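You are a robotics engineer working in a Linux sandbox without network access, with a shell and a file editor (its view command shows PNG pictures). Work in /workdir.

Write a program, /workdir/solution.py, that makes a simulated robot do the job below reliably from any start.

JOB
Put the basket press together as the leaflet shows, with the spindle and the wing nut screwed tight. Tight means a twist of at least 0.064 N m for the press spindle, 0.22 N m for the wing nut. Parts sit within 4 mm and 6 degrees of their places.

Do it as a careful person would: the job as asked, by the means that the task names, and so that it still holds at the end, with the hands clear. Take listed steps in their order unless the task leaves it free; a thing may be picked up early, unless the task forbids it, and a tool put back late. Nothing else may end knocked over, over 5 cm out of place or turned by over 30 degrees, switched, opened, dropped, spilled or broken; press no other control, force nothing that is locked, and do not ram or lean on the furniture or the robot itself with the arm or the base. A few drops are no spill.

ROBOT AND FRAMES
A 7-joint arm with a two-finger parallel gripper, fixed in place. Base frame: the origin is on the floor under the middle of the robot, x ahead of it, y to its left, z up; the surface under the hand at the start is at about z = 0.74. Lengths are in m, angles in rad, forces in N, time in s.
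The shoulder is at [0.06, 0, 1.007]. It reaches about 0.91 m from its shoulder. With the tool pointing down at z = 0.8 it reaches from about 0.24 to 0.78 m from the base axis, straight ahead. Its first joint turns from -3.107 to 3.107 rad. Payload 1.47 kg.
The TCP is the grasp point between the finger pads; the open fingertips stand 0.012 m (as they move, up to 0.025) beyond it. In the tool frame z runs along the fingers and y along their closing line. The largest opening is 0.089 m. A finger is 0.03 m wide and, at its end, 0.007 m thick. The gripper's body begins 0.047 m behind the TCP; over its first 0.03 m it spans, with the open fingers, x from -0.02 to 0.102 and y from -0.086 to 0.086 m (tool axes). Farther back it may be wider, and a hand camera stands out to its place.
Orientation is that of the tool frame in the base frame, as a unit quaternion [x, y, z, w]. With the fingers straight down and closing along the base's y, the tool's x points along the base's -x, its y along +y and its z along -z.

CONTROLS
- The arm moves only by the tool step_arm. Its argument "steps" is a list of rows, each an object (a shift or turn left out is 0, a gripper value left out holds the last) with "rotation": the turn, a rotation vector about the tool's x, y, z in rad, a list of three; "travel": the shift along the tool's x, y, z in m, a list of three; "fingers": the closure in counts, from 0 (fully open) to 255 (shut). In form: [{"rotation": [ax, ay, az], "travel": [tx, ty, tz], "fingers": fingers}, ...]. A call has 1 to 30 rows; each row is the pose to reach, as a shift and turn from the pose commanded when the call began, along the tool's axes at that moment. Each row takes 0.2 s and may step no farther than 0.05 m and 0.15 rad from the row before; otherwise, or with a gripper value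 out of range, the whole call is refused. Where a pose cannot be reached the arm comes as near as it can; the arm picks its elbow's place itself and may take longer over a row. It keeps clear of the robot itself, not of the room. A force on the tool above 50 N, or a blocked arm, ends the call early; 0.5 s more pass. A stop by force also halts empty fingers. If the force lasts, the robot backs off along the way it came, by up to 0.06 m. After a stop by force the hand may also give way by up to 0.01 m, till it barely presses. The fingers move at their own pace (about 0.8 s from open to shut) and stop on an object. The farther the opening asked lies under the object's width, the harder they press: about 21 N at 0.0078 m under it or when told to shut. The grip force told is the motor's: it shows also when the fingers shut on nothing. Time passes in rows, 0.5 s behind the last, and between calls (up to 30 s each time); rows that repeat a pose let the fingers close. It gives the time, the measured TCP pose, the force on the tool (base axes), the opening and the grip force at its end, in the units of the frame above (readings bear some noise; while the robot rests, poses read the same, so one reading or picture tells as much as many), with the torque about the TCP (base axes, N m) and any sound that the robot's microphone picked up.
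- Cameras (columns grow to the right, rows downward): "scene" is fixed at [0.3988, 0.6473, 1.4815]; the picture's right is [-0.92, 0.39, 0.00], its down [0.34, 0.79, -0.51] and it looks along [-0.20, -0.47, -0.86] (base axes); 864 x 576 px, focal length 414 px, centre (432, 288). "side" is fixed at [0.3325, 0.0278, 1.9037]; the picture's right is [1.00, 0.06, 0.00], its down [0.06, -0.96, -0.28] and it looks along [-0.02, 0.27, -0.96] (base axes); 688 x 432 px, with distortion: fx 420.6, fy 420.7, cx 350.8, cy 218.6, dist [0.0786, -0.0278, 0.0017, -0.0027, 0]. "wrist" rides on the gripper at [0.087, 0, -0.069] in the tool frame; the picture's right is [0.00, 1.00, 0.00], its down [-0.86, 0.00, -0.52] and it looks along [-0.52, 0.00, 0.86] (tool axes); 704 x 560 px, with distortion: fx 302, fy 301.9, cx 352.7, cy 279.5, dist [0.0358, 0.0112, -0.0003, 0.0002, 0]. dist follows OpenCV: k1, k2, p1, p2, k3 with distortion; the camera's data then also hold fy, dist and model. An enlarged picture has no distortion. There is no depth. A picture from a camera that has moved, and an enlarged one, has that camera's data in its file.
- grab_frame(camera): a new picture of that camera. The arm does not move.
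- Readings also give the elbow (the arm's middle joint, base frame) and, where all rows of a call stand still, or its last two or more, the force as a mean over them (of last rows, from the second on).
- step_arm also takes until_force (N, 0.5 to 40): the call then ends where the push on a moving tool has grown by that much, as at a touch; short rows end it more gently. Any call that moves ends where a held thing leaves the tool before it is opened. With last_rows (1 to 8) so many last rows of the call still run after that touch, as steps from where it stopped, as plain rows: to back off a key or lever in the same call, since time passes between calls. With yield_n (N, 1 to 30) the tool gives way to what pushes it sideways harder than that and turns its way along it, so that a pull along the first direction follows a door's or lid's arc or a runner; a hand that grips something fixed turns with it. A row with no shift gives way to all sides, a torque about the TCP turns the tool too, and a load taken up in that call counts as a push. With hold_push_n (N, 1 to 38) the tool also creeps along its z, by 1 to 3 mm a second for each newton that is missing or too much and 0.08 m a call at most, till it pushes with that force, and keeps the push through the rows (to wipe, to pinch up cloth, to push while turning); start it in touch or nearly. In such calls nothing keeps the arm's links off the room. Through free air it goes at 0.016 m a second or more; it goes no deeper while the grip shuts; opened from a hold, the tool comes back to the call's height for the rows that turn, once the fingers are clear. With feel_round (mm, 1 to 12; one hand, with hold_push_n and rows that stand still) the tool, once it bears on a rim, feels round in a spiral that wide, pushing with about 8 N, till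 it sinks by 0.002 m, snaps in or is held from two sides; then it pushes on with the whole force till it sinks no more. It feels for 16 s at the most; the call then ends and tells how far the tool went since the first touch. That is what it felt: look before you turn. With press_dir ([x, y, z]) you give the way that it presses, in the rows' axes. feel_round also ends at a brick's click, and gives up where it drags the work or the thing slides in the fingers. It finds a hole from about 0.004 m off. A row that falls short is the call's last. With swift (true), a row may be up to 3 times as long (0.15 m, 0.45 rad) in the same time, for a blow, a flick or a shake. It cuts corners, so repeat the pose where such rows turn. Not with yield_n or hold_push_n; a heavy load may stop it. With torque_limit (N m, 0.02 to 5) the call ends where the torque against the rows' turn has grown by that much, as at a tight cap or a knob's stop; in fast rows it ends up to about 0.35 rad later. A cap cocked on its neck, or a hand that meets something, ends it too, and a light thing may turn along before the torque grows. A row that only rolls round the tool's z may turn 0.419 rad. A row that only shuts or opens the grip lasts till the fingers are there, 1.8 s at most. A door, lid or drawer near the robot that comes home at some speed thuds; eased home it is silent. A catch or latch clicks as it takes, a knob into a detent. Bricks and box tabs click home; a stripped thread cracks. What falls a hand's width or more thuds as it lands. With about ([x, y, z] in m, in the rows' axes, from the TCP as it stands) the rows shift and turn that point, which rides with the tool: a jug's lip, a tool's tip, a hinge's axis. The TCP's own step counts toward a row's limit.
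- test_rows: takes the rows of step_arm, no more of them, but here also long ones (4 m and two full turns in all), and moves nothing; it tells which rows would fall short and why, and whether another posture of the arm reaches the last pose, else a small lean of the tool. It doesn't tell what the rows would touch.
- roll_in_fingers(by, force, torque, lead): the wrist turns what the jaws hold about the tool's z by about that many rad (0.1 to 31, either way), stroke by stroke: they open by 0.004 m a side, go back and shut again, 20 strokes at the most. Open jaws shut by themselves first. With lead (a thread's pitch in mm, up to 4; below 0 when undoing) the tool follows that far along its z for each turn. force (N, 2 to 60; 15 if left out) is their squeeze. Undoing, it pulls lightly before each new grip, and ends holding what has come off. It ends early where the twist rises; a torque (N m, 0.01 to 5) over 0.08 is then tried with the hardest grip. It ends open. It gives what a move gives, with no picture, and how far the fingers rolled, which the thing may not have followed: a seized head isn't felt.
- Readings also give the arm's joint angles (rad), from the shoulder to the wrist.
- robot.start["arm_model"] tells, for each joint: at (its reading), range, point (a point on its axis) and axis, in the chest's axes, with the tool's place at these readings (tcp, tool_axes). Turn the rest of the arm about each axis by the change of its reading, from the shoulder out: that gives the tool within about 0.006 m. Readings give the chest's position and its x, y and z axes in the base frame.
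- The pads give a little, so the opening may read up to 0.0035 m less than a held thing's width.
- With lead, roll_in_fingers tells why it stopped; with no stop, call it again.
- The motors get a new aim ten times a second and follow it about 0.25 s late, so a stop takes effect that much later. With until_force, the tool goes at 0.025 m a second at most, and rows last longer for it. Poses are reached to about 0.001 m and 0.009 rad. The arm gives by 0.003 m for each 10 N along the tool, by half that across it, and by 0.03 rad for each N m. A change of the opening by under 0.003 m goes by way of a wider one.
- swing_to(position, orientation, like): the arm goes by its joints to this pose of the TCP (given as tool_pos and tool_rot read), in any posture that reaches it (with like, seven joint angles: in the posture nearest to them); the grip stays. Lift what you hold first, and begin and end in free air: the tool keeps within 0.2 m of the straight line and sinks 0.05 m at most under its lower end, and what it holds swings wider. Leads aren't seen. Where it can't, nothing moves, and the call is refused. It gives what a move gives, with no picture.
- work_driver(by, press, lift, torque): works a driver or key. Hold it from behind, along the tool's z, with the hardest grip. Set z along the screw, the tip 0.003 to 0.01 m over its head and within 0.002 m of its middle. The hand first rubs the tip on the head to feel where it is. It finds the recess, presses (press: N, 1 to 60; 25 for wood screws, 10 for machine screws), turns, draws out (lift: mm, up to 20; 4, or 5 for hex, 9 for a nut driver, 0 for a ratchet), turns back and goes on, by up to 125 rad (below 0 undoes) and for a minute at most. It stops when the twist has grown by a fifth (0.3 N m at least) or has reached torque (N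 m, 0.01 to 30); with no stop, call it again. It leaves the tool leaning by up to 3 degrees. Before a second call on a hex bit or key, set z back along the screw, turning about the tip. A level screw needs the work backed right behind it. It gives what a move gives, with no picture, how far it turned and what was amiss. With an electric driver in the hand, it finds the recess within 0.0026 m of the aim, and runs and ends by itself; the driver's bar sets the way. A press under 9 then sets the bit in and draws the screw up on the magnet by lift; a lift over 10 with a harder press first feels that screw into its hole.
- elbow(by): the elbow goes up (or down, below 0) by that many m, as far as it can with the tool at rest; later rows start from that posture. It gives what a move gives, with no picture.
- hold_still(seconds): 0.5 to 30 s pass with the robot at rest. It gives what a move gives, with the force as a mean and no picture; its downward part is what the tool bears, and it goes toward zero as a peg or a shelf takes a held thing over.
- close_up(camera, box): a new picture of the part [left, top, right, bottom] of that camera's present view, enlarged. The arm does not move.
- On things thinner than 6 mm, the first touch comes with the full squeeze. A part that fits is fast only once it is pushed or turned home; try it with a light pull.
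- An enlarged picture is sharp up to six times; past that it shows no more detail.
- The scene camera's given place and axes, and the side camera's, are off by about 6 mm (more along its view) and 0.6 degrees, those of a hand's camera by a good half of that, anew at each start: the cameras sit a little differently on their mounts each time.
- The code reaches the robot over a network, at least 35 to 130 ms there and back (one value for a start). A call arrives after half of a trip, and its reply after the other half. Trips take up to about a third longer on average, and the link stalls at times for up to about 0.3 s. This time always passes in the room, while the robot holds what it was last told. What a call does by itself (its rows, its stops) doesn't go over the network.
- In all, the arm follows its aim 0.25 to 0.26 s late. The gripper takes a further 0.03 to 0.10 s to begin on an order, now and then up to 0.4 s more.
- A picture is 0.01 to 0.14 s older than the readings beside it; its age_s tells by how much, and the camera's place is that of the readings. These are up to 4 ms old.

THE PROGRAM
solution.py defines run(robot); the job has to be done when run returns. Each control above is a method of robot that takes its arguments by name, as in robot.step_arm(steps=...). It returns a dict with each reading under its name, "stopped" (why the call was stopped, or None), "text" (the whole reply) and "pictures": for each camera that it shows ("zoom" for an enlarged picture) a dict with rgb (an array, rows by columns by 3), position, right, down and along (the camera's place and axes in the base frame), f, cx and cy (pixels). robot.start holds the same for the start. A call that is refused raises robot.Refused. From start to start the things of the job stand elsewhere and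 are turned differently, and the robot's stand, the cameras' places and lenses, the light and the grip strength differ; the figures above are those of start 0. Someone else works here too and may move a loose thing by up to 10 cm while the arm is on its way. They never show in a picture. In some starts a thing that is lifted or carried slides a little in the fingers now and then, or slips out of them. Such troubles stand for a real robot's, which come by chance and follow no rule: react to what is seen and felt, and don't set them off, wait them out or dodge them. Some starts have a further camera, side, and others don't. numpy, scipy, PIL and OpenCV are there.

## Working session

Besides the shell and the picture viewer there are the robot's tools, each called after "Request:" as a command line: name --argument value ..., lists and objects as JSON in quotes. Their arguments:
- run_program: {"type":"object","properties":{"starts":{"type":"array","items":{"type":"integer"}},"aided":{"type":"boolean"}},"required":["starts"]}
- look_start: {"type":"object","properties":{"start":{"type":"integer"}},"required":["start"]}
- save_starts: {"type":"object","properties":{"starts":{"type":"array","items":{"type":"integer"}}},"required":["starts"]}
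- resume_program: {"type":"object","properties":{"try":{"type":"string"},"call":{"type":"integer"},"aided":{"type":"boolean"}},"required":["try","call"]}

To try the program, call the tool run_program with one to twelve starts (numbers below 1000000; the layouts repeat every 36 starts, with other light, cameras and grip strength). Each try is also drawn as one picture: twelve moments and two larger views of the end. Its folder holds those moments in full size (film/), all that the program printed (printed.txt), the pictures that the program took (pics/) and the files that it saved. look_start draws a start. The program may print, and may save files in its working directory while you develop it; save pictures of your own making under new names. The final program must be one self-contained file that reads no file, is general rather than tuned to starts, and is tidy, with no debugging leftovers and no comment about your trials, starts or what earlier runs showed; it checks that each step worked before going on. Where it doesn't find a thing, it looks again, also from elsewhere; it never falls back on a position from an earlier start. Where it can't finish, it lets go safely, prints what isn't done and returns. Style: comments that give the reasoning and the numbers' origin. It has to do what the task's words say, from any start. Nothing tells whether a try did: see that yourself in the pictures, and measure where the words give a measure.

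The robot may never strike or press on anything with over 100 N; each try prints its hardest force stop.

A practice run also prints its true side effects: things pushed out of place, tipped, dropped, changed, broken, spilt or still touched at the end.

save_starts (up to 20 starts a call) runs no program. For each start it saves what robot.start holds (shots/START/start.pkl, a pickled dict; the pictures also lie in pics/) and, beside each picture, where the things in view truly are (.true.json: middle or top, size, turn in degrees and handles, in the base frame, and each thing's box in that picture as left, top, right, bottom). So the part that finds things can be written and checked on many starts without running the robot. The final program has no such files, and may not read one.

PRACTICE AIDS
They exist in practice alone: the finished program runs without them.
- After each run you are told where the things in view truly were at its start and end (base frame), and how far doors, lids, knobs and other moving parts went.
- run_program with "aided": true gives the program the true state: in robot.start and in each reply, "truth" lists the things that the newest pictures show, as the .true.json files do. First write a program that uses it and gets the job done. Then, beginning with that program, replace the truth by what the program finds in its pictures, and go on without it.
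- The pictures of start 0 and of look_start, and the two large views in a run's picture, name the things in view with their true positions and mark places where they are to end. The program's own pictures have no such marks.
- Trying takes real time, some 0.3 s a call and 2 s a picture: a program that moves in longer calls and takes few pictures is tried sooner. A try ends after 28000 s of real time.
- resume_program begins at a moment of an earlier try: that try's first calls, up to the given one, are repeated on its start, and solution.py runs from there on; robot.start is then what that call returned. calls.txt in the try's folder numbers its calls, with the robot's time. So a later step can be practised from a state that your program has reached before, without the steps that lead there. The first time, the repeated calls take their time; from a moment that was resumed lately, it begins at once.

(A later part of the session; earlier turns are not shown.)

View /workdir/dev/m_side0.jpg

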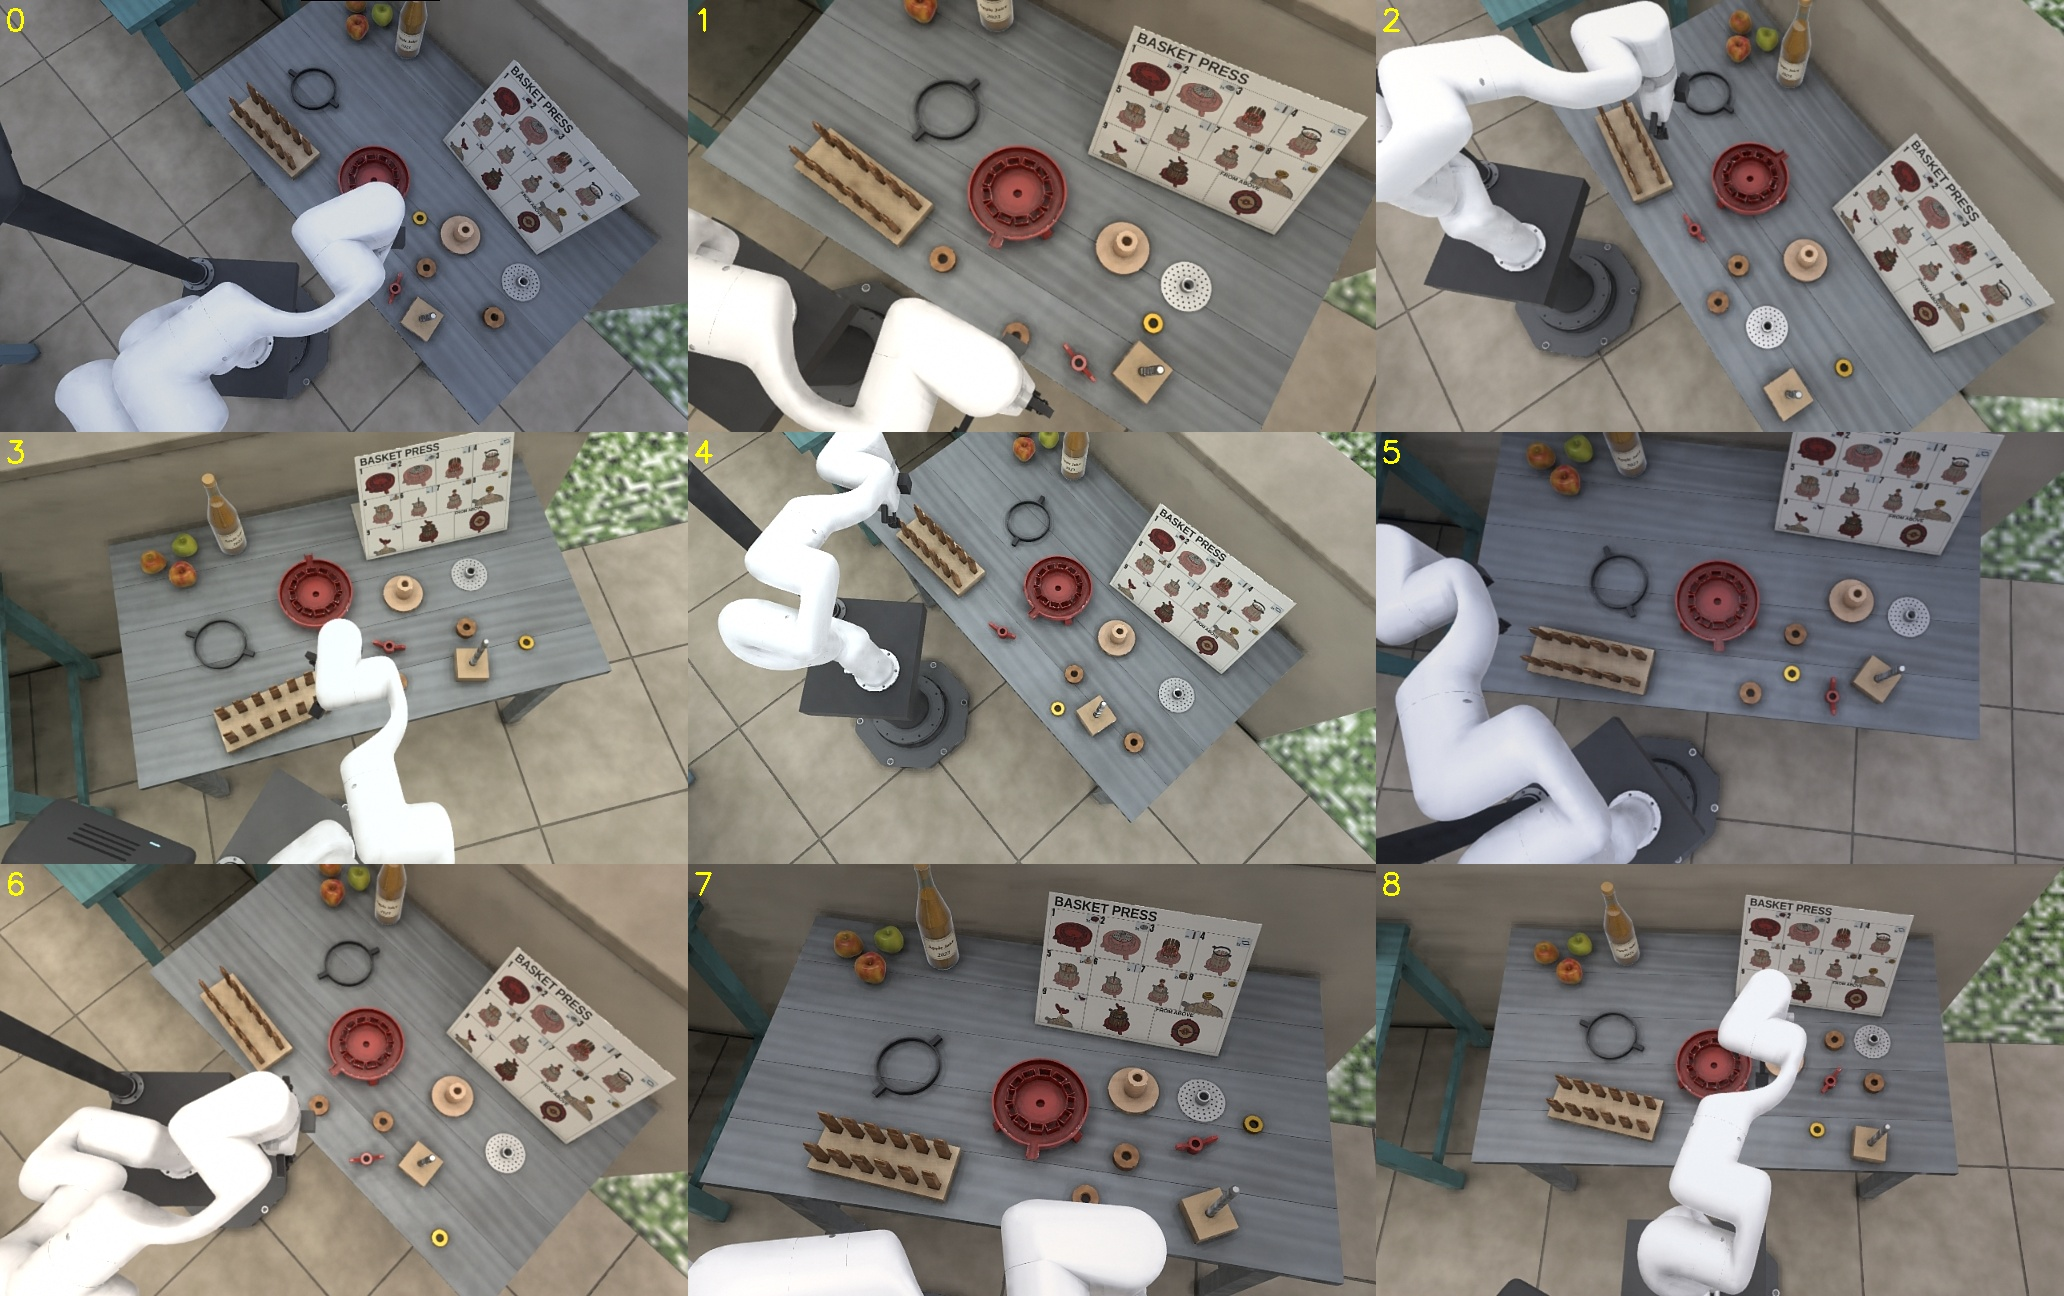

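View /workdir/dev/m_scene0.jpg

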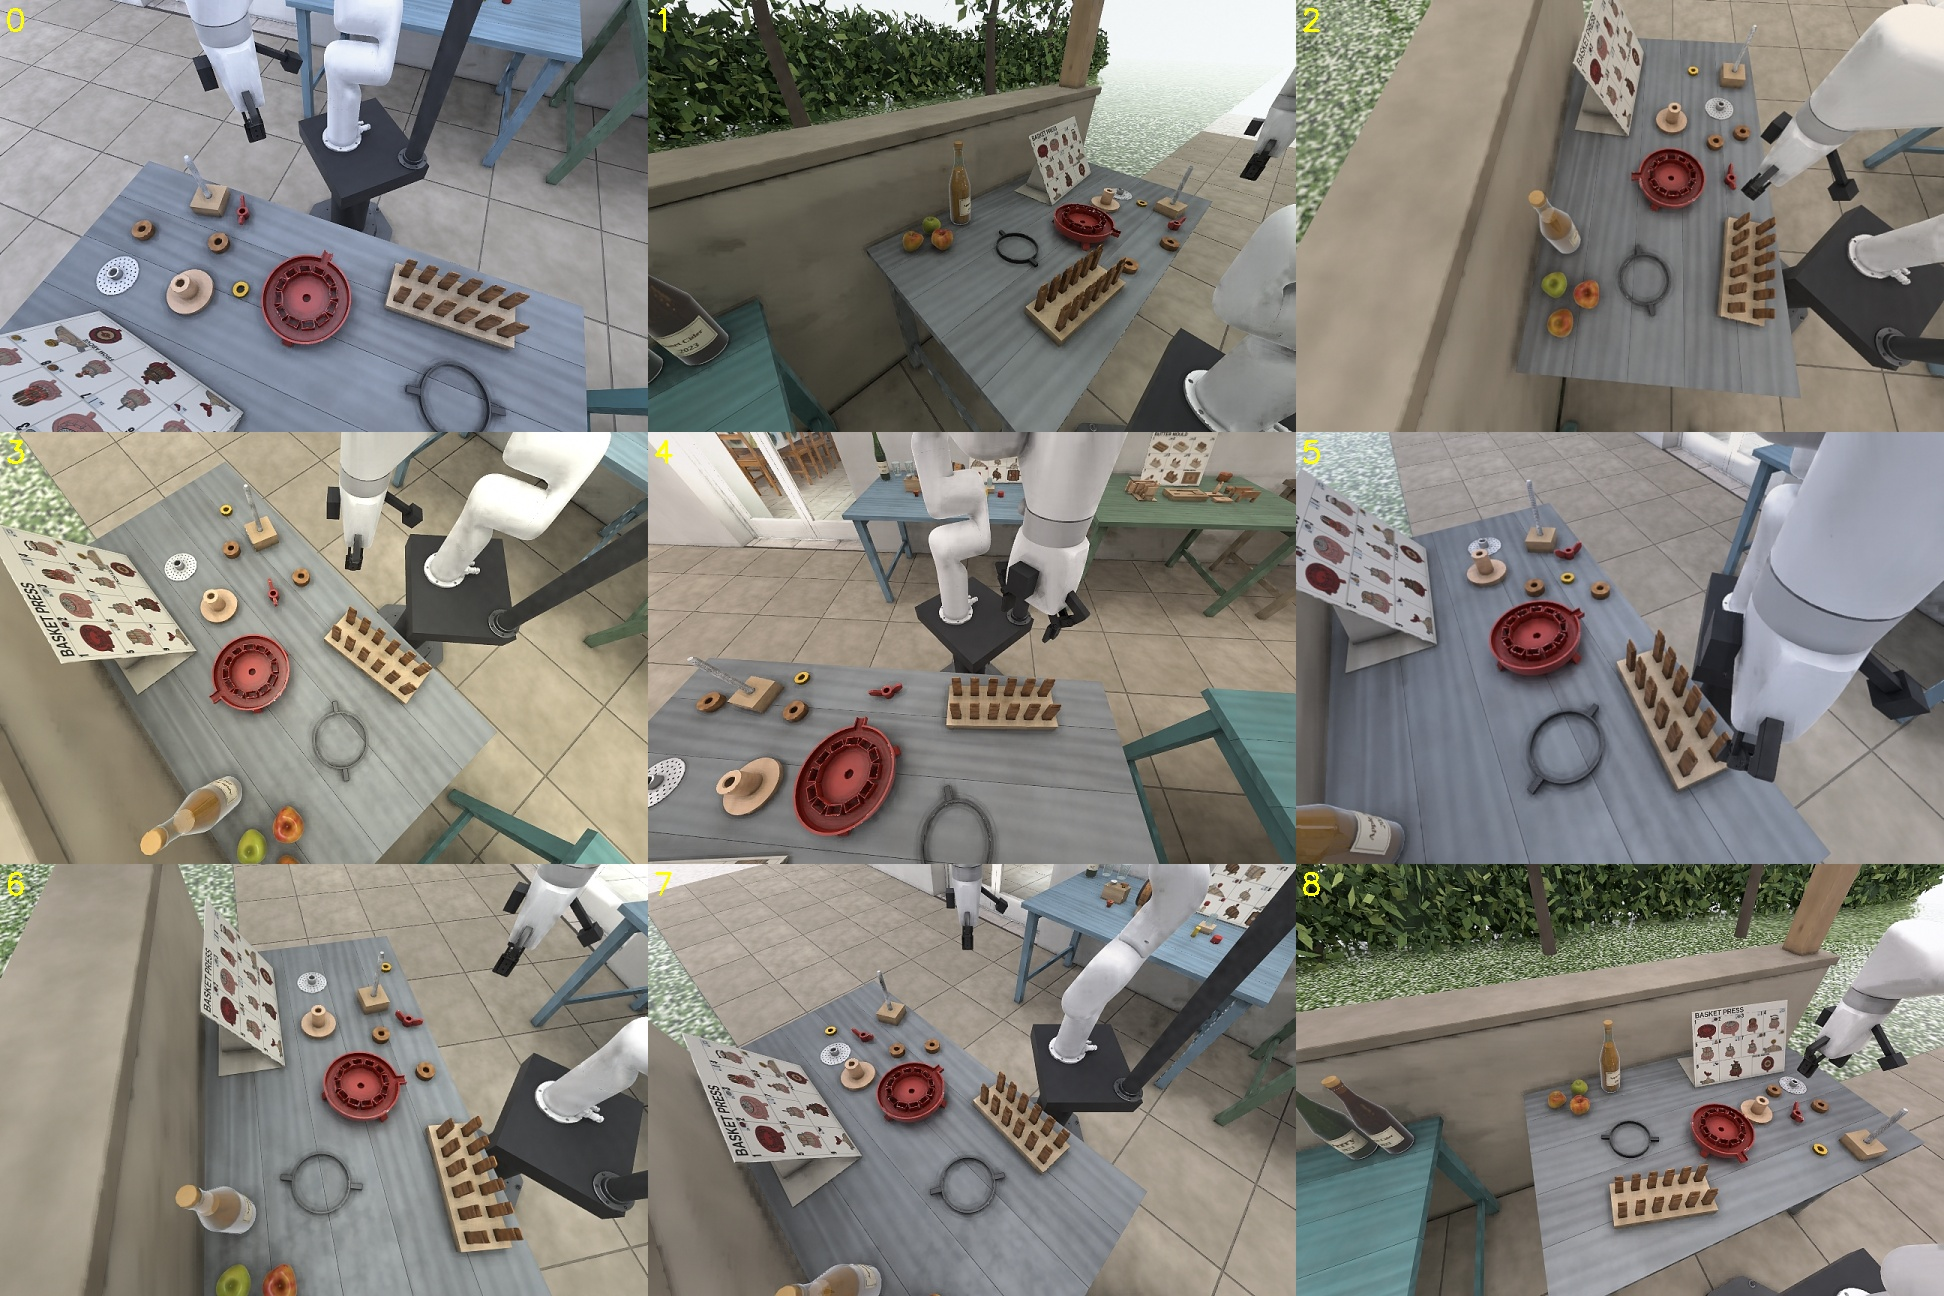

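View /workdir/dev/m_side2.jpg

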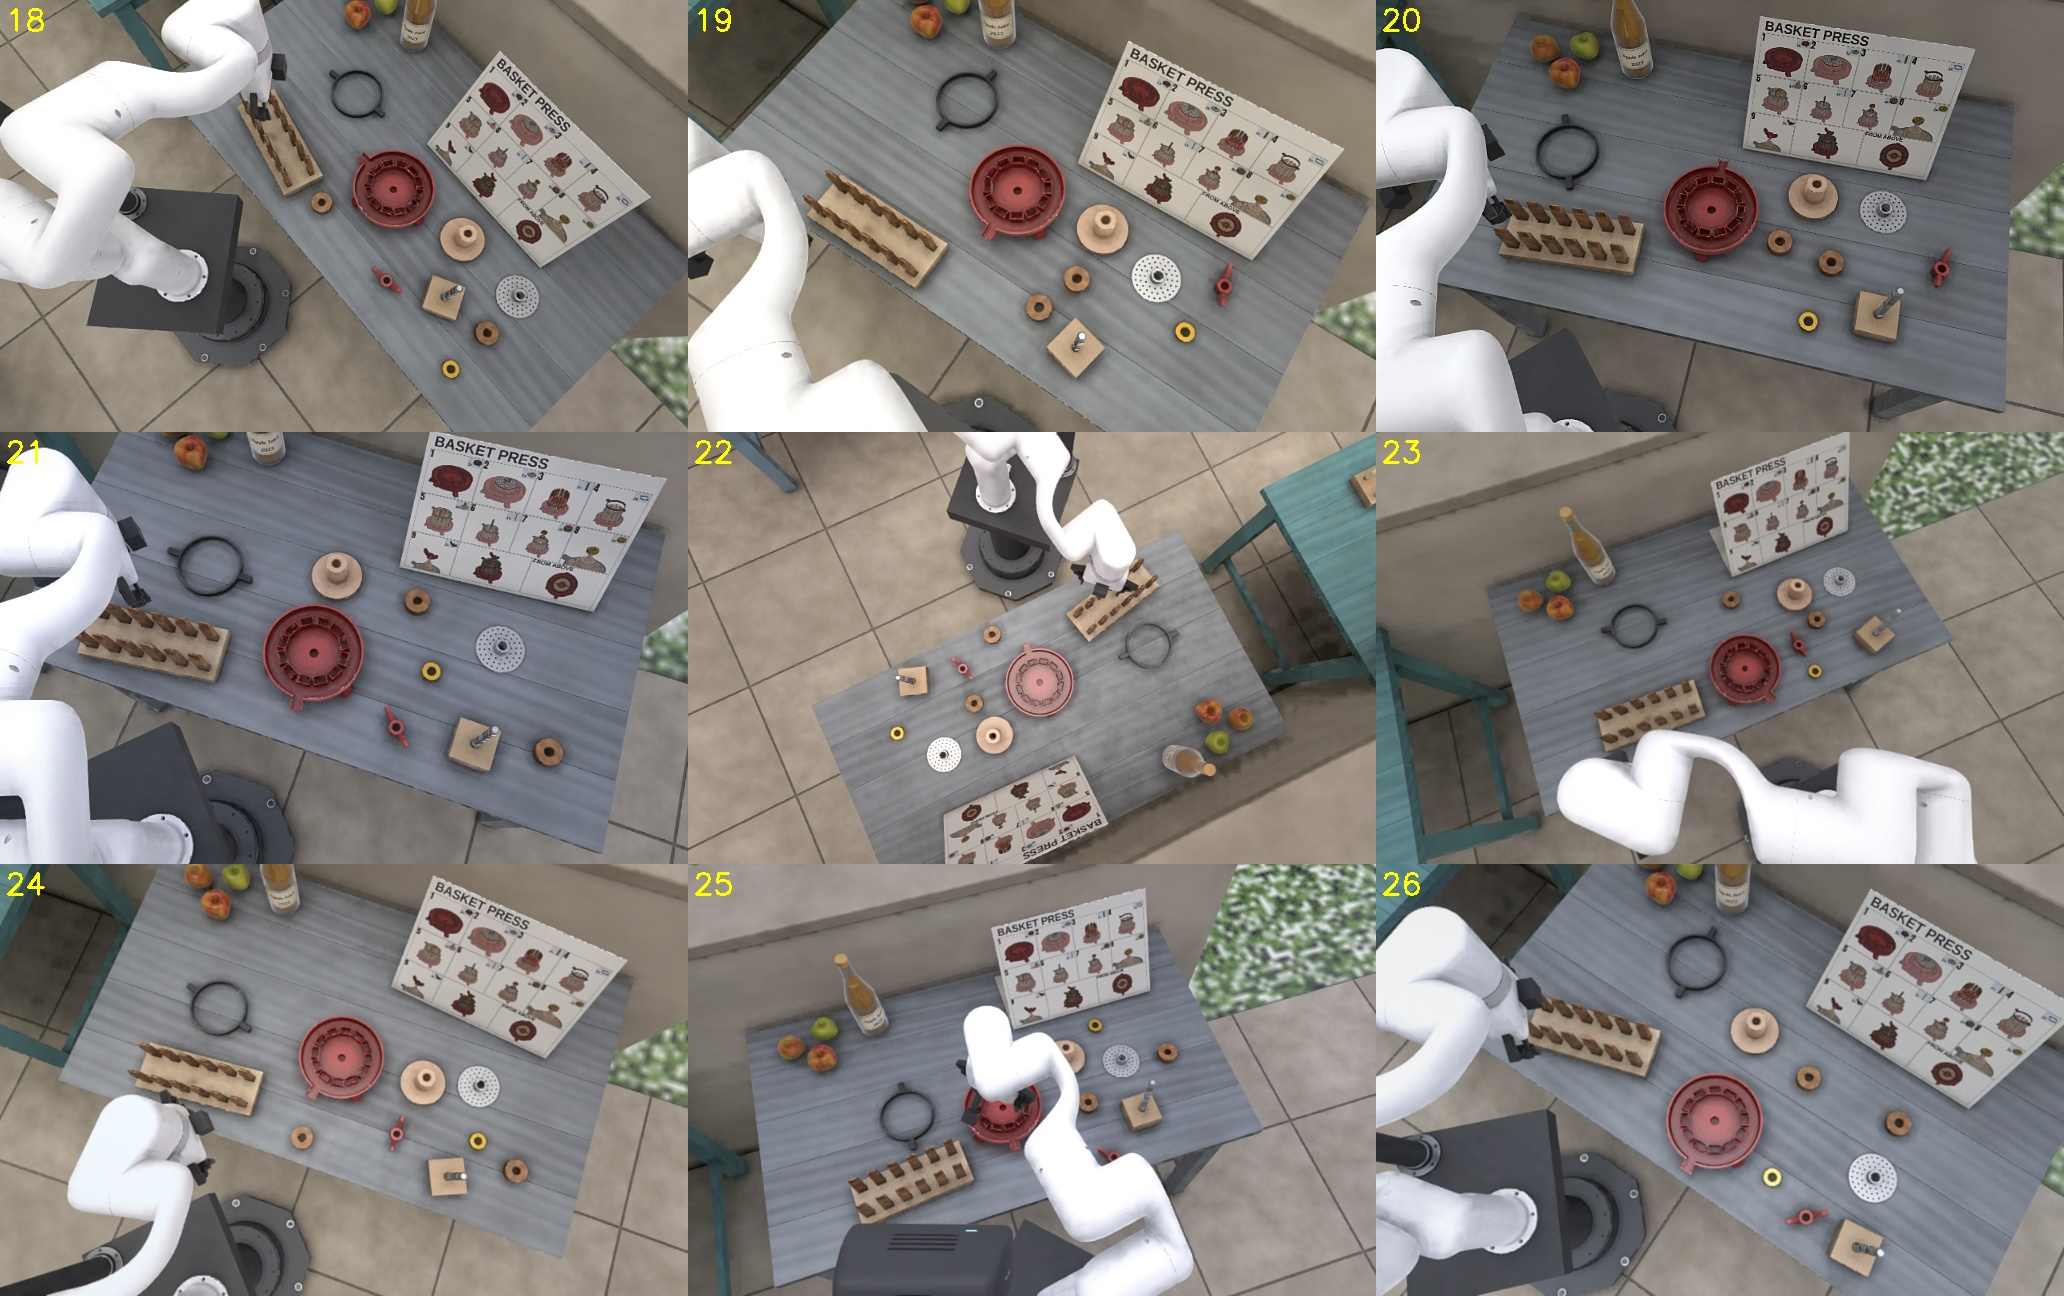

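```bash
cd /workdir; cat > solution.py <<'E'
import numpy as np, time, cv2, pickle
from scipy.spatial.transform import Rotation as Rot
def show(r):
    print({k:(v if k not in('pictures','scene','wrist','side','zoom') else list(v)) for k,v in r.items()})
def run(robot):
    print([a for a in dir(robot) if not a.startswith('_')])
    print(robot.start.get('truth'))
    r=robot.close_up(camera='side',box=[340,20,580,200]); show(r)
    print({k:v for k,v in r['pictures']['zoom'].items() if k!='rgb'}, r['pictures']['zoom']['rgb'].shape)
    for i in range(2):
        for j in range(2):
            r=robot.close_up(camera='side',box=[345+j*110,35+i*70,345+j*110+125,35+i*70+85])
    r=robot.step_arm(steps=[{'travel':[0,0,-0.02]}]); show(r)
    r=robot.test_rows(steps=[{'travel':[-0.6,0,0.2]}]); show(r)
    r=robot.grab_frame(camera='wrist'); show(r)
    r=robot.hold_still(seconds=1); show(r)
    r=robot.close_up(camera='wrist',box=[0,0,704,560]); show(r)
    print({k:v for k,v in r['pictures']['zoom'].items() if k!='rgb'}, r['pictures']['zoom']['rgb'].shape)
    r=robot.close_up(camera='wrist',box=[300,200,400,400]); show(r)
    print({k:v for k,v in r['pictures']['zoom'].items() if k!='rgb'}, r['pictures']['zoom']['rgb'].shape)
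E
python3 - <<'E'
import pickle,numpy as np
for s in range(36):
    d=pickle.load(open(f'/workdir/shots/{s}/start.pkl','rb'))
    m=d['arm_model']; w=d['pictures']['wrist']
    print(s,d['chest position'],m['point'][0],np.round(np.array(w['position'])-d['tool_pos'],4),w['along'],w['f'],w['rgb'].shape,d['joint angles'])
E
```

```text
0 [-0.0001, 0.0, 1.007] [0.06, 0.0, 0.0] [-0.086  -0.0003  0.0696] [ 0.5169 -0.0012 -0.856 ] 302.0 (560, 704, 3) [0.962, -0.436, -0.29, 2.079, -0.122, 1.485, -2.433]
1 [-0.0001, -0.0, 1.007] [0.06, 0.0, 0.0] [-0.0875  0.0003  0.0696] [ 0.517  -0.0016 -0.856 ] 302.0 (560, 704, 3) [-1.257, 0.072, -0.016, 1.749, 0.002, 1.319, 1.869]
2 [0.0, -0.0, 1.0069] [0.06, 0.0, 0.0] [-0.0864 -0.0002  0.0696] [ 5.159e-01  4.000e-04 -8.567e-01] 302.0 (560, 704, 3) [0.663, -0.113, -0.003, 1.957, 0.0, 1.3, -2.482]
3 [0.0, 0.0002, 1.007] [0.06, 0.0, 0.0] [-0.0869  0.0007  0.0693] [ 0.5182 -0.0014 -0.8553] 302.0 (560, 704, 3) [1.155, -0.597, -0.572, 2.334, -0.318, 1.339, -2.4]
4 [0.0001, 0.0, 1.007] [0.06, 0.0, 0.0] [-0.0859  0.      0.0694] [ 5.181e-01 -4.000e-04 -8.553e-01] 302.0 (560, 704, 3) [1.283, -0.4, 0.037, 2.218, 0.014, 1.323, -1.829]
5 [0.0001, 0.0001, 1.007] [0.06, 0.0, 0.0] [-0.0862 -0.0005  0.0696] [ 0.5179 -0.001  -0.8554] 302.0 (560, 704, 3) [1.379, 0.002, 0.012, 1.868, 0.0, 1.272, -1.749]
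6 [-0.0001, -0.0002, 1.0069] [0.06, 0.0, 0.0] [-0.0866  0.0006  0.0692] [ 0.5167  0.0015 -0.8562] 302.0 (560, 704, 3) [1.333, -0.96, -0.761, 2.161, -0.611, 1.745, -2.429]
7 [-0.0001, -0.0001, 1.0069] [0.06, 0.0, 0.0] [-0.087  -0.0007  0.0695] [ 0.5176  0.0016 -0.8556] 302.0 (560, 704, 3) [-0.688, -0.328, 0.216, 2.096, 0.072, 1.367, 2.646]
8 [0.0001, -0.0001, 1.0069] [0.06, 0.0, 0.0] [-0.087   0.0007  0.0696] [ 5.17e-01 -6.00e-04 -8.56e-01] 302.0 (560, 704, 3) [-0.824, -0.216, 0.532, 1.836, 0.108, 1.494, 2.833]
9 [0.0, 0.0, 1.0071] [0.06, 0.0, 0.0] [-0.0864  0.0004  0.0697] [ 0.5169  0.0022 -0.8561] 302.0 (560, 704, 3) [1.082, -0.457, 0.023, 2.08, 0.01, 1.518, -2.04]
10 [0.0, 0.0002, 1.0071] [0.06, 0.0, 0.0] [-0.0862  0.0001  0.0695] [ 5.171e-01  8.000e-04 -8.560e-01] 302.0 (560, 704, 3) [1.342, -0.023, 0.002, 1.758, 0.0, 1.405, -1.798]
11 [-0.0001, -0.0, 1.0069] [0.06, 0.0, 0.0] [-0.0864  0.0008  0.0694] [ 0.5155  0.001  -0.857 ] 302.0 (560, 704, 3) [0.939, -0.607, -0.314, 2.433, -0.185, 1.297, -2.414]
12 [0.0, -0.0001, 1.007] [0.06, 0.0, 0.0] [-0.0874 -0.0005  0.0695] [ 5.174e-01 -6.000e-04 -8.558e-01] 302.0 (560, 704, 3) [-0.71, -0.271, 0.433, 2.173, 0.12, 1.218, 2.808]
13 [0.0001, 0.0001, 1.0071] [0.06, 0.0, 0.0] [-0.0874 -0.0004  0.0695] [ 0.5167  0.0009 -0.8562] 302.0 (560, 704, 3) [-0.965, -0.188, 0.002, 1.873, 0.0, 1.457, 2.178]
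14 [0.0001, 0.0, 1.0069] [0.06, 0.0, 0.0] [-0.0869  0.0006  0.0695] [ 5.187e-01  3.000e-04 -8.550e-01] 302.0 (560, 704, 3) [1.29, -0.056, 0.059, 1.943, 0.003, 1.255, -1.792]
15 [0.0, 0.0001, 1.0069] [0.06, 0.0, 0.0] [-0.0869  0.0004  0.0695] [ 5.176e-01 -6.000e-04 -8.557e-01] 302.0 (560, 704, 3) [1.56, -0.538, -0.998, 1.847, -0.445, 1.604, -2.524]
16 [0.0001, -0.0, 1.007] [0.06, 0.0, 0.0] [-0.0877 -0.0003  0.0695] [ 5.168e-01 -7.000e-04 -8.562e-01] 302.0 (560, 704, 3) [1.374, -0.805, -1.066, 2.169, -0.688, 1.468, -2.581]
17 [-0.0001, -0.0, 1.007] [0.06, 0.0, 0.0] [-0.0871 -0.0005  0.0694] [ 5.173e-01  5.000e-04 -8.558e-01] 302.0 (560, 704, 3) [1.306, -0.829, -0.761, 2.122, -0.536, 1.672, -2.468]
18 [0.0001, -0.0, 1.007] [0.06, 0.0, 0.0] [-0.0871 -0.0002  0.0692] [ 5.173e-01  4.000e-04 -8.558e-01] 302.0 (560, 704, 3) [1.04, -0.246, -0.009, 2.147, -0.002, 1.239, -2.11]
19 [0.0, -0.0, 1.0068] [0.06, 0.0, 0.0] [-0.0874 -0.0002  0.0695] [ 0.5172 -0.001  -0.8558] 302.0 (560, 704, 3) [1.086, -0.133, 0.009, 1.778, 0.002, 1.496, -2.047]
20 [0.0, -0.0002, 1.0069] [0.06, 0.0, 0.0] [-0.0865  0.0008  0.0698] [ 0.518   0.     -0.8554] 302.0 (560, 704, 3) [1.208, -0.37, -0.009, 1.998, -0.003, 1.513, -1.943]
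21 [0.0001, -0.0001, 1.007] [0.06, 0.0, 0.0] [-0.0864 -0.0005  0.0695] [ 5.176e-01  2.000e-04 -8.557e-01] 302.0 (560, 704, 3) [1.117, -0.176, 0.003, 2.063, 0.0, 1.255, -2.021]
22 [-0.0001, 0.0, 1.0068] [0.06, 0.0, 0.0] [-0.0859 -0.0005  0.0692] [ 5.165e-01  6.000e-04 -8.563e-01] 302.0 (560, 704, 3) [0.986, -0.037, 0.026, 1.96, 0.002, 1.218, -2.129]
23 [0.0, -0.0, 1.0068] [0.06, 0.0, 0.0] [-0.0866 -0.0007  0.0692] [ 5.166e-01  1.000e-04 -8.562e-01] 302.0 (560, 704, 3) [0.986, -0.131, 0.01, 1.859, 0.002, 1.414, -2.145]
24 [-0.0, -0.0, 1.007] [0.06, 0.0, 0.0] [-0.087   0.0006  0.0696] [ 5.167e-01 -7.000e-04 -8.562e-01] 302.0 (560, 704, 3) [0.976, -0.459, -0.002, 2.295, 0.0, 1.306, -2.168]
25 [0.0001, 0.0001, 1.007] [0.06, 0.0, 0.0] [-0.0874  0.0001  0.0696] [ 5.180e-01 -3.000e-04 -8.554e-01] 302.0 (560, 704, 3) [0.934, -0.22, 0.021, 1.916, 0.005, 1.445, -2.189]
26 [-0.0002, -0.0001, 1.0071] [0.06, 0.0, 0.0] [-0.0865 -0.0004  0.0694] [ 5.178e-01 -5.000e-04 -8.555e-01] 302.0 (560, 704, 3) [0.993, -0.506, -0.002, 2.269, 0.0, 1.379, -2.149]
27 [-0.0002, -0.0001, 1.0071] [0.06, 0.0, 0.0] [-0.087   0.0006  0.0693] [ 5.169e-01 -7.000e-04 -8.560e-01] 302.0 (560, 704, 3) [0.763, -0.222, -0.101, 1.937, -0.023, 1.424, -2.475]
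28 [-0.0001, 0.0001, 1.0069] [0.06, 0.0, 0.0] [-0.0875  0.      0.0695] [ 0.5192 -0.0021 -0.8546] 302.0 (560, 704, 3) [-0.939, -0.4, -0.028, 2.124, -0.01, 1.417, 2.18]
29 [-0.0002, -0.0001, 1.007] [0.06, 0.0, 0.0] [-0.0864  0.0006  0.0694] [ 5.163e-01 -4.000e-04 -8.564e-01] 302.0 (560, 704, 3) [1.408, -0.972, -0.791, 2.046, -0.653, 1.831, -2.447]
30 [-0.0002, 0.0, 1.007] [0.06, 0.0, 0.0] [-0.0872 -0.0006  0.0694] [ 5.178e-01 -3.000e-04 -8.555e-01] 302.0 (560, 704, 3) [1.337, -0.262, 0.0, 2.129, 0.0, 1.272, -1.805]
31 [0.0, 0.0, 1.0071] [0.06, 0.0, 0.0] [-0.0868  0.0006  0.0691] [ 5.181e-01  1.000e-04 -8.553e-01] 302.0 (560, 704, 3) [-0.744, -0.262, 0.38, 1.892, 0.098, 1.494, 2.759]
32 [-0.0, 0.0001, 1.0072] [0.06, 0.0, 0.0] [-0.0859  0.      0.0694] [ 0.5164 -0.0015 -0.8563] 302.0 (560, 704, 3) [0.661, -0.017, 0.012, 1.857, 0.0, 1.302, -2.466]
33 [0.0001, -0.0001, 1.0069] [0.06, 0.0, 0.0] [-0.0864 -0.0004  0.0694] [ 5.175e-01 -5.000e-04 -8.556e-01] 302.0 (560, 704, 3) [0.747, -0.147, -0.201, 1.782, -0.03, 1.503, -2.592]
34 [-0.0002, -0.0, 1.007] [0.06, 0.0, 0.0] [-0.0866 -0.0009  0.0696] [ 0.5174 -0.0009 -0.8557] 302.0 (560, 704, 3) [1.201, -0.609, -0.585, 2.063, -0.321, 1.604, -2.449]
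35 [-0.0001, 0.0001, 1.0069] [0.06, 0.0, 0.0] [-0.0858  0.0001  0.0671] [ 5.166e-01 -7.000e-04 -8.562e-01] 302.0 (560, 704, 3) [1.175, -0.702, -0.682, 2.238, -0.421, 1.492, -2.487]
```

Request:
run_program --starts '[7]' --aided true

```text
start 7: the program ran to its end; ended at 4 s after 11 calls; force stops 0; side effects: none; picture: runs/004_start7/film.png
truly, at the start (base frame, m): press pan middle [0.574, 0.195, 0.773], turned -44.0 degrees; oak stave middle [0.164, 0.363, 0.801], turned -50.0 degrees; oak stave middle [0.194, 0.327, 0.801], turned -50.0 degrees; oak stave middle [0.223, 0.292, 0.801], turned -50.0 degrees; oak stave middle [0.253, 0.257, 0.801], turned -50.0 degrees; oak stave middle [0.282, 0.221, 0.801], turned -50.0 degrees; oak stave middle [0.312, 0.186, 0.801], turned -50.0 degrees; oak stave middle [0.213, 0.404, 0.801], turned -50.0 degrees; oak stave middle [0.243, 0.368, 0.801], turned -50.0 degrees; oak stave middle [0.272, 0.333, 0.801], turned -50.0 degrees; oak stave middle [0.302, 0.298, 0.801], turned -50.0 degrees; oak stave middle [0.331, 0.263, 0.801], turned -50.0 degrees; oak stave middle [0.361, 0.227, 0.801], turned -50.0 degrees; press hoop middle [0.408, 0.46, 0.747], turned -168.0 degrees; drain disc middle [0.877, 0.018, 0.752], turned 57.0 degrees; press follower middle [0.769, 0.119, 0.777], turned -38.0 degrees
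truly, at the end (base frame, m): press pan middle [0.574, 0.195, 0.773], turned -44.0 degrees; oak stave middle [0.164, 0.363, 0.801], turned -50.0 degrees; oak stave middle [0.194, 0.327, 0.801], turned -50.0 degrees; oak stave middle [0.223, 0.292, 0.801], turned -50.0 degrees; oak stave middle [0.253, 0.257, 0.801], turned -50.0 degrees; oak stave middle [0.282, 0.221, 0.801], turned -50.0 degrees; oak stave middle [0.312, 0.186, 0.801], turned -50.0 degrees; oak stave middle [0.213, 0.404, 0.801], turned -50.0 degrees; oak stave middle [0.243, 0.368, 0.801], turned -50.0 degrees; oak stave middle [0.272, 0.333, 0.801], turned -50.0 degrees; oak stave middle [0.302, 0.298, 0.801], turned -50.0 degrees; oak stave middle [0.331, 0.263, 0.801], turned -50.0 degrees; oak stave middle [0.361, 0.227, 0.801], turned -50.0 degrees; press hoop middle [0.408, 0.46, 0.747], turned -168.0 degrees; drain disc middle [0.877, 0.018, 0.752], turned 57.0 degrees; press follower middle [0.769, 0.119, 0.777], turned -38.0 degrees
0.195, 0.773], 'size': [0.2, 0.228, 0.067], 'yaw': -44.0, 'tilt': 0, 'foot_top_z': [0.74, 0.807]}, {'name': 'oak stave', 'centre': [0.164, 0.363, 0.801], 'size': [0.022, 0.012, 0.11], 'yaw': -50.0, 'tilt': 0, 'foot_top_z': [0.746, 0.856]}, {'name': 'oak stave', 'centre': [0.194, 0.327, 0.801], 'size': [0.022, 0.012, 0.11], 'yaw': -50.0, 'tilt': 0, 'foot_top_z': [0.746, 0.856]}, {'name': 'oak stave', 'centre': [0.223, 0.292, 0.801], 'size': [0.022, 0.012, 0.11], 'yaw': -50.0, 'tilt': 0, 'foot_top_z': [0.746, 0.856]}, {'name': 'oak stave', 'centre': [0.253, 0.257, 0.801], 'size': [0.022, 0.012, 0.11], 'yaw': -50.0, 'tilt': 0, 'foot_top_z': [0.746, 0.856]}, {'name': 'oak stave', 'centre': [0.282, 0.221, 0.801], 'size': [0.022, 0.012, 0.11], 'yaw': -50.0, 'tilt':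 0, 'foot_top_z': [0.746, 0.856]}, {'name': 'oak stave', 'centre': [0.312, 0.186, 0.801], 'size': [0.022, 0.012, 0.11], 'yaw': -50.0, 'tilt': 0, 'foot_top_z': [0.746, 0.856]}, {'name': 'oak stave', 'centre': [0.213, 0.404, 0.801], 'size': [0.022, 0.012, 0.11], 'yaw': -50.0, 'tilt': 0, 'foot_top_z': [0.746, 0.856]}, {'name': 'oak stave', 'centre': [0.243, 0.368, 0.801], 'size': [0.022, 0.012, 0.11], 'yaw': -50.0, 'tilt': 0, 'foot_top_z': [0.746, 0.856]}, {'name': 'oak stave', 'centre': [0.272, 0.333, 0.801], 'size': [0.022, 0.012, 0.11], 'yaw': -50.0, 'tilt': 0, 'foot_top_z': [0.746, 0.856]}, {'name': 'oak stave', 'centre': [0.302, 0.298, 0.801], 'size': [0.022, 0.012, 0.11], 'yaw': -50.0, 'tilt': 0, 'foot_top_z': [0.746, 0.856]}, {'name': 'oak stave', 'centre': [0.331, 0.263, 0.801], 'size': [0.022, 0.012, 0.11], 'yaw': -50.0, 'tilt': 0, 'foot_top_z': [0.746, 0.856]}, {'name': 'oak stave', 'centre': [0.361, 0.227, 0.801], 'size': [0.022, 0.012, 0.11], 'yaw': -50.0, 'tilt': 0, 'foot_top_z': [0.746, 0.856]}, {'name': 'press hoop', 'centre': [0.408, 0.46, 0.747], 'size': [0.196, 0.138, 0.015], 'yaw': -168.0, 'tilt': 0, 'foot_top_z': [0.74, 0.755]}, {'name': 'drain disc', 'centre': [0.877, 0.018, 0.752], 'size': [0.102, 0.102, 0.024], 'yaw': 57.0, 'tilt': 0, 'foot_top_z': [0.74, 0.764]}, {'name': 'press follower', 'centre': [0.769, 0.119, 0.777], 'size': [0.108, 0.108, 0.074], 'yaw': -38.0, 'tilt': 0, 'foot_top_z': [0.74, 0.814]}], 'pictures': ['zoom']}
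{'position': array([ 0.3227, -0.1604,  1.1494]), 'right': array([-0.0013,  1.    ,  0.001 ]), 'down': array([8.556e-01, 5.000e-04, 5.177e-01]), 'along': array([ 0.5177,  0.0015, -0.8556]), 'f': 854.0, 'cx': 359.6, 'cy': 224.2, 'age_s': 0.036} (563, 704, 3)
```

```bash
cd /workdir; ls -R runs/004_start7; cat runs/004_start7/calls.txt; python3 - <<'E'
import re
t=open('runs/004_start7/printed.txt').read()
t=re.sub(r"'truth': \[.*?\}\]","TRUTH",t)
for l in t.split('\n'): print(l[:1300])
E
```

```text
runs/004_start7:
calls.txt
film
film.png
pics
printed.txt
solution.py

runs/004_start7/film:
00_0s.png
01_0s.png
02_0s.png
03_0s.png
04_0s.png
05_0s.png
06_4s.png
07_4s.png
08_4s.png
09_4s.png
10_4s.png
11_4s.png

runs/004_start7/pics:
000_scene.json
000_scene.png
000_side.json
000_side.png
000_wrist.json
000_wrist.png
001_zoom.json
001_zoom.png
002_zoom.json
002_zoom.png
003_zoom.json
003_zoom.png
004_zoom.json
004_zoom.png
005_zoom.json
005_zoom.png
008_wrist.json
008_wrist.png
010_zoom.json
010_zoom.png
011_zoom.json
011_zoom.png
1 0.1 s close_up
2 0.2 s close_up
3 0.4 s close_up
4 0.5 s close_up
5 0.8 s close_up
6 1.7 s step_arm
7 1.8 s test_rows
8 1.9 s grab_frame
9 3.6 s hold_still
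10 3.7 s close_up
11 3.8 s close_up
['Refused', 'start']
[{'name': 'press pan', 'centre': [0.574, 0.195, 0.773], 'size': [0.2, 0.228, 0.067], 'yaw': -44.0, 'tilt': 0, 'foot_top_z': [0.74, 0.807]}, {'name': 'oak stave', 'centre': [0.164, 0.363, 0.801], 'size': [0.022, 0.012, 0.11], 'yaw': -50.0, 'tilt': 0, 'foot_top_z': [0.746, 0.856]}, {'name': 'oak stave', 'centre': [0.194, 0.327, 0.801], 'size': [0.022, 0.012, 0.11], 'yaw': -50.0, 'tilt': 0, 'foot_top_z': [0.746, 0.856]}, {'name': 'oak stave', 'centre': [0.223, 0.292, 0.801], 'size': [0.022, 0.012, 0.11], 'yaw': -50.0, 'tilt': 0, 'foot_top_z': [0.746, 0.856]}, {'name': 'oak stave', 'centre': [0.253, 0.257, 0.801], 'size': [0.022, 0.012, 0.11], 'yaw': -50.0, 'tilt': 0, 'foot_top_z': [0.746, 0.856]}, {'name': 'oak stave', 'centre': [0.282, 0.221, 0.801], 'size': [0.022, 0.012, 0.11], 'yaw': -50.0, 'tilt': 0, 'foot_top_z': [0.746, 0.856]}, {'name': 'oak stave', 'centre': [0.312, 0.186, 0.801], 'size': [0.022, 0.012, 0.11], 'yaw': -50.0, 'tilt': 0, 'foot_top_z': [0.746, 0.856]}, {'name': 'oak stave', 'centre': [0.213, 0.404, 0.801], 'size': [0.022, 0.012, 0.11], 'yaw': -50.0, 'tilt': 0, 'foot_top_z': [0.746, 0.856]}, {'name': 'oak stave', 'centre': [0.243, 0.368, 0.801], 'size': [0.022, 0.012, 0.11], 'yaw': -50.0, 'tilt': 0, 'foot_top_z': [0.746, 0.856]}, {'name': 'oak stave', 'centre': 
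{'stopped': None, 'text': '2.43 times; it has an f, cx and cy of its own', '2.43 times; it has an f, cx and cy of its own': '', TRUTH, 'pictures': ['zoom']}
{'position': array([ 0.2817, -0.1919,  1.8714]), 'right': array([ 0.8071, -0.5904,  0.    ]), 'down': array([-0.529 , -0.7232, -0.444 ]), 'along': array([ 0.2621,  0.3584, -0.896 ]), 'f': 1390.9, 'cx': 81.1, 'cy': 478.2, 'age_s': 0.071} (433, 688, 3)
{'stopped': None, 'text': "t: 1.7\ntool_pos: [0.4097, -0.1602, 1.0801]\ntool_rot: [0.0, 1.0, 0.0, 0.0]\nwrist_force: [-0.2, 0.9, -0.8]\nmoment: [-0.01, -0.01, 0.01]\ngripper_width: 0.0888\ngrip_force: 0.0\njoint angles: [-0.688, -0.326, 0.215, 2.039, 0.07, 1.422, 2.648]\nelbow: [0.0345, 0.0348, 1.2995]\njoints allow a turn about the tool's z of: [0.524, -5.934]\nchest position: [-0.0001, -0.0001, 1.0069]\nchest axes: [[1.0, 0.0, 0.0], [0.0, 1.0, 0.0], [0.0, 0.0, 1.0]]", 't': 1.7, 'tool_pos': [0.4097, -0.1602, 1.0801], 'tool_rot': [0.0, 1.0, 0.0, 0.0], 'wrist_force': [-0.2, 0.9, -0.8], 'moment': [-0.01, -0.01, 0.01], 'gripper_width': 0.0888, 'grip_force': 0.0, 'joint angles': [-0.688, -0.326, 0.215, 2.039, 0.07, 1.422, 2.648], 'elbow': [0.0345, 0.0348, 1.2995], "joints allow a turn about the tool's z of": [0.524, -5.934], 'chest position': [-0.0001, -0.0001, 1.0069], 'chest axes': [[1.0, 0.0, 0.0], [0.0, 1.0, 0.0], [0.0, 0.0, 1.0]], TRUTH, 'pictures': []}
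{'stopped': None, 'text': 'would fall short: row 1 (row 1: the arm is stretched; short by 0.295 m and 0.0 rad; no clear posture reaches the last pose from here)', 'would fall short': 'row 1 (row 1: the arm is stretched; short by 0.295 m and 0.0 rad; no clear posture reaches the last pose from here)', TRUTH, 'pictures': []}
{'stopped': None, 'text': 'taken', 'taken': '', TRUTH, 'pictures': ['wrist']}
{'stopped': None, 'text': 't: 3.6\ntool_pos: [0.4099, -0.1602, 1.0802]\ntool_rot: [0.0, 1.0, 0.0, 0.0]\nwrist_force: [-0.8, 1.1, -0.3]\nmean force: [0.06, -0.05, 0.04]\nmoment: [-0.01, 0.01, 0.03]\ngripper_width: 0.0888\ngrip_force: 0.2\njoint angles: [-0.688, -0.326, 0.215, 2.039, 0.07, 1.422, 2.648]\nelbow: [0.0345, 0.0348, 1.2995]\nchest position: [-0.0001, -0.0001, 1.0069]\nchest axes: [[1.0, 0.0, 0.0], [0.0, 1.0, 0.0], [0.0, 0.0, 1.0]]', 't': 3.6, 'tool_pos': [0.4099, -0.1602, 1.0802], 'tool_rot': [0.0, 1.0, 0.0, 0.0], 'wrist_force': [-0.8, 1.1, -0.3], 'mean force': [0.06, -0.05, 0.04], 'moment': [-0.01, 0.01, 0.03], 'gripper_width': 0.0888, 'grip_force': 0.2, 'joint angles': [-0.688, -0.326, 0.215, 2.039, 0.07, 1.422, 2.648], 'elbow': [0.0345, 0.0348, 1.2995], 'chest position': [-0.0001, -0.0001, 1.0069], 'chest axes': [[1.0, 0.0, 0.0], [0.0, 1.0, 0.0], [0.0, 0.0, 1.0]], TRUTH, 'pictures': []}
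{'stopped': None, 'text': '1.04 times; it has an f, cx and cy of its own', '1.04 times; it has an f, cx and cy of its own': '', TRUTH, 'pictures': ['zoom']}
{'position': array([ 0.3227, -0.1604,  1.1494]), 'right': array([-0.0013,  1.    ,  0.001 ]), 'down': array([8.556e-01, 5.000e-04, 5.177e-01]), 'along': array([ 0.5177,  0.0015, -0.8556]), 'f': 314.6, 'cx': 352.7, 'cy': 280.8, 'age_s': 0.04} (563, 704, 3)
{'stopped': None, 'text': '2.83 times; it has an f, cx and cy of its own', '2.83 times; it has an f, cx and cy of its own': '', TRUTH, 'pictures': ['zoom']}
{'position': array([ 0.3227, -0.1604,  1.1494]), 'right': array([-0.0013,  1.    ,  0.001 ]), 'down': array([8.556e-01, 5.000e-04, 5.177e-01]), 'along': array([ 0.5177,  0.0015, -0.8556]), 'f': 854.0, 'cx': 359.6, 'cy': 224.2, 'age_s': 0.036} (563, 704, 3)
```

View /workdir/runs/004_start7/pics/001_zoom.png

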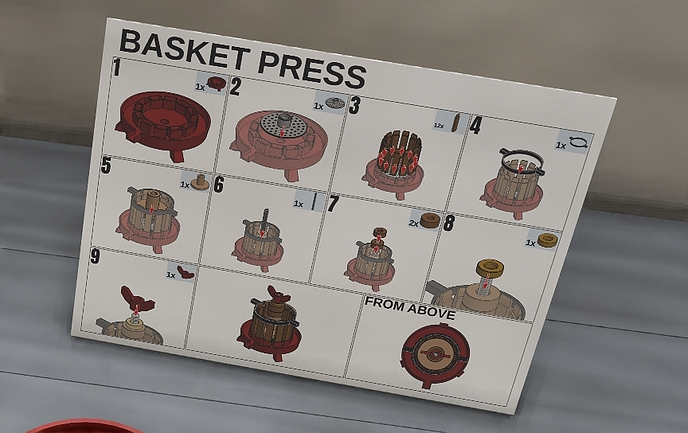

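```bash
cd /workdir; python3 -c "
import cv2,numpy as np
a=[cv2.imread(f'runs/004_start7/pics/00{i}_zoom.png') for i in (2,3,4,5)]
cv2.imwrite('dev/leaf.png',np.vstack([np.hstack(a[:2]),np.hstack(a[2:])]))"
```

```text
(no output)
```

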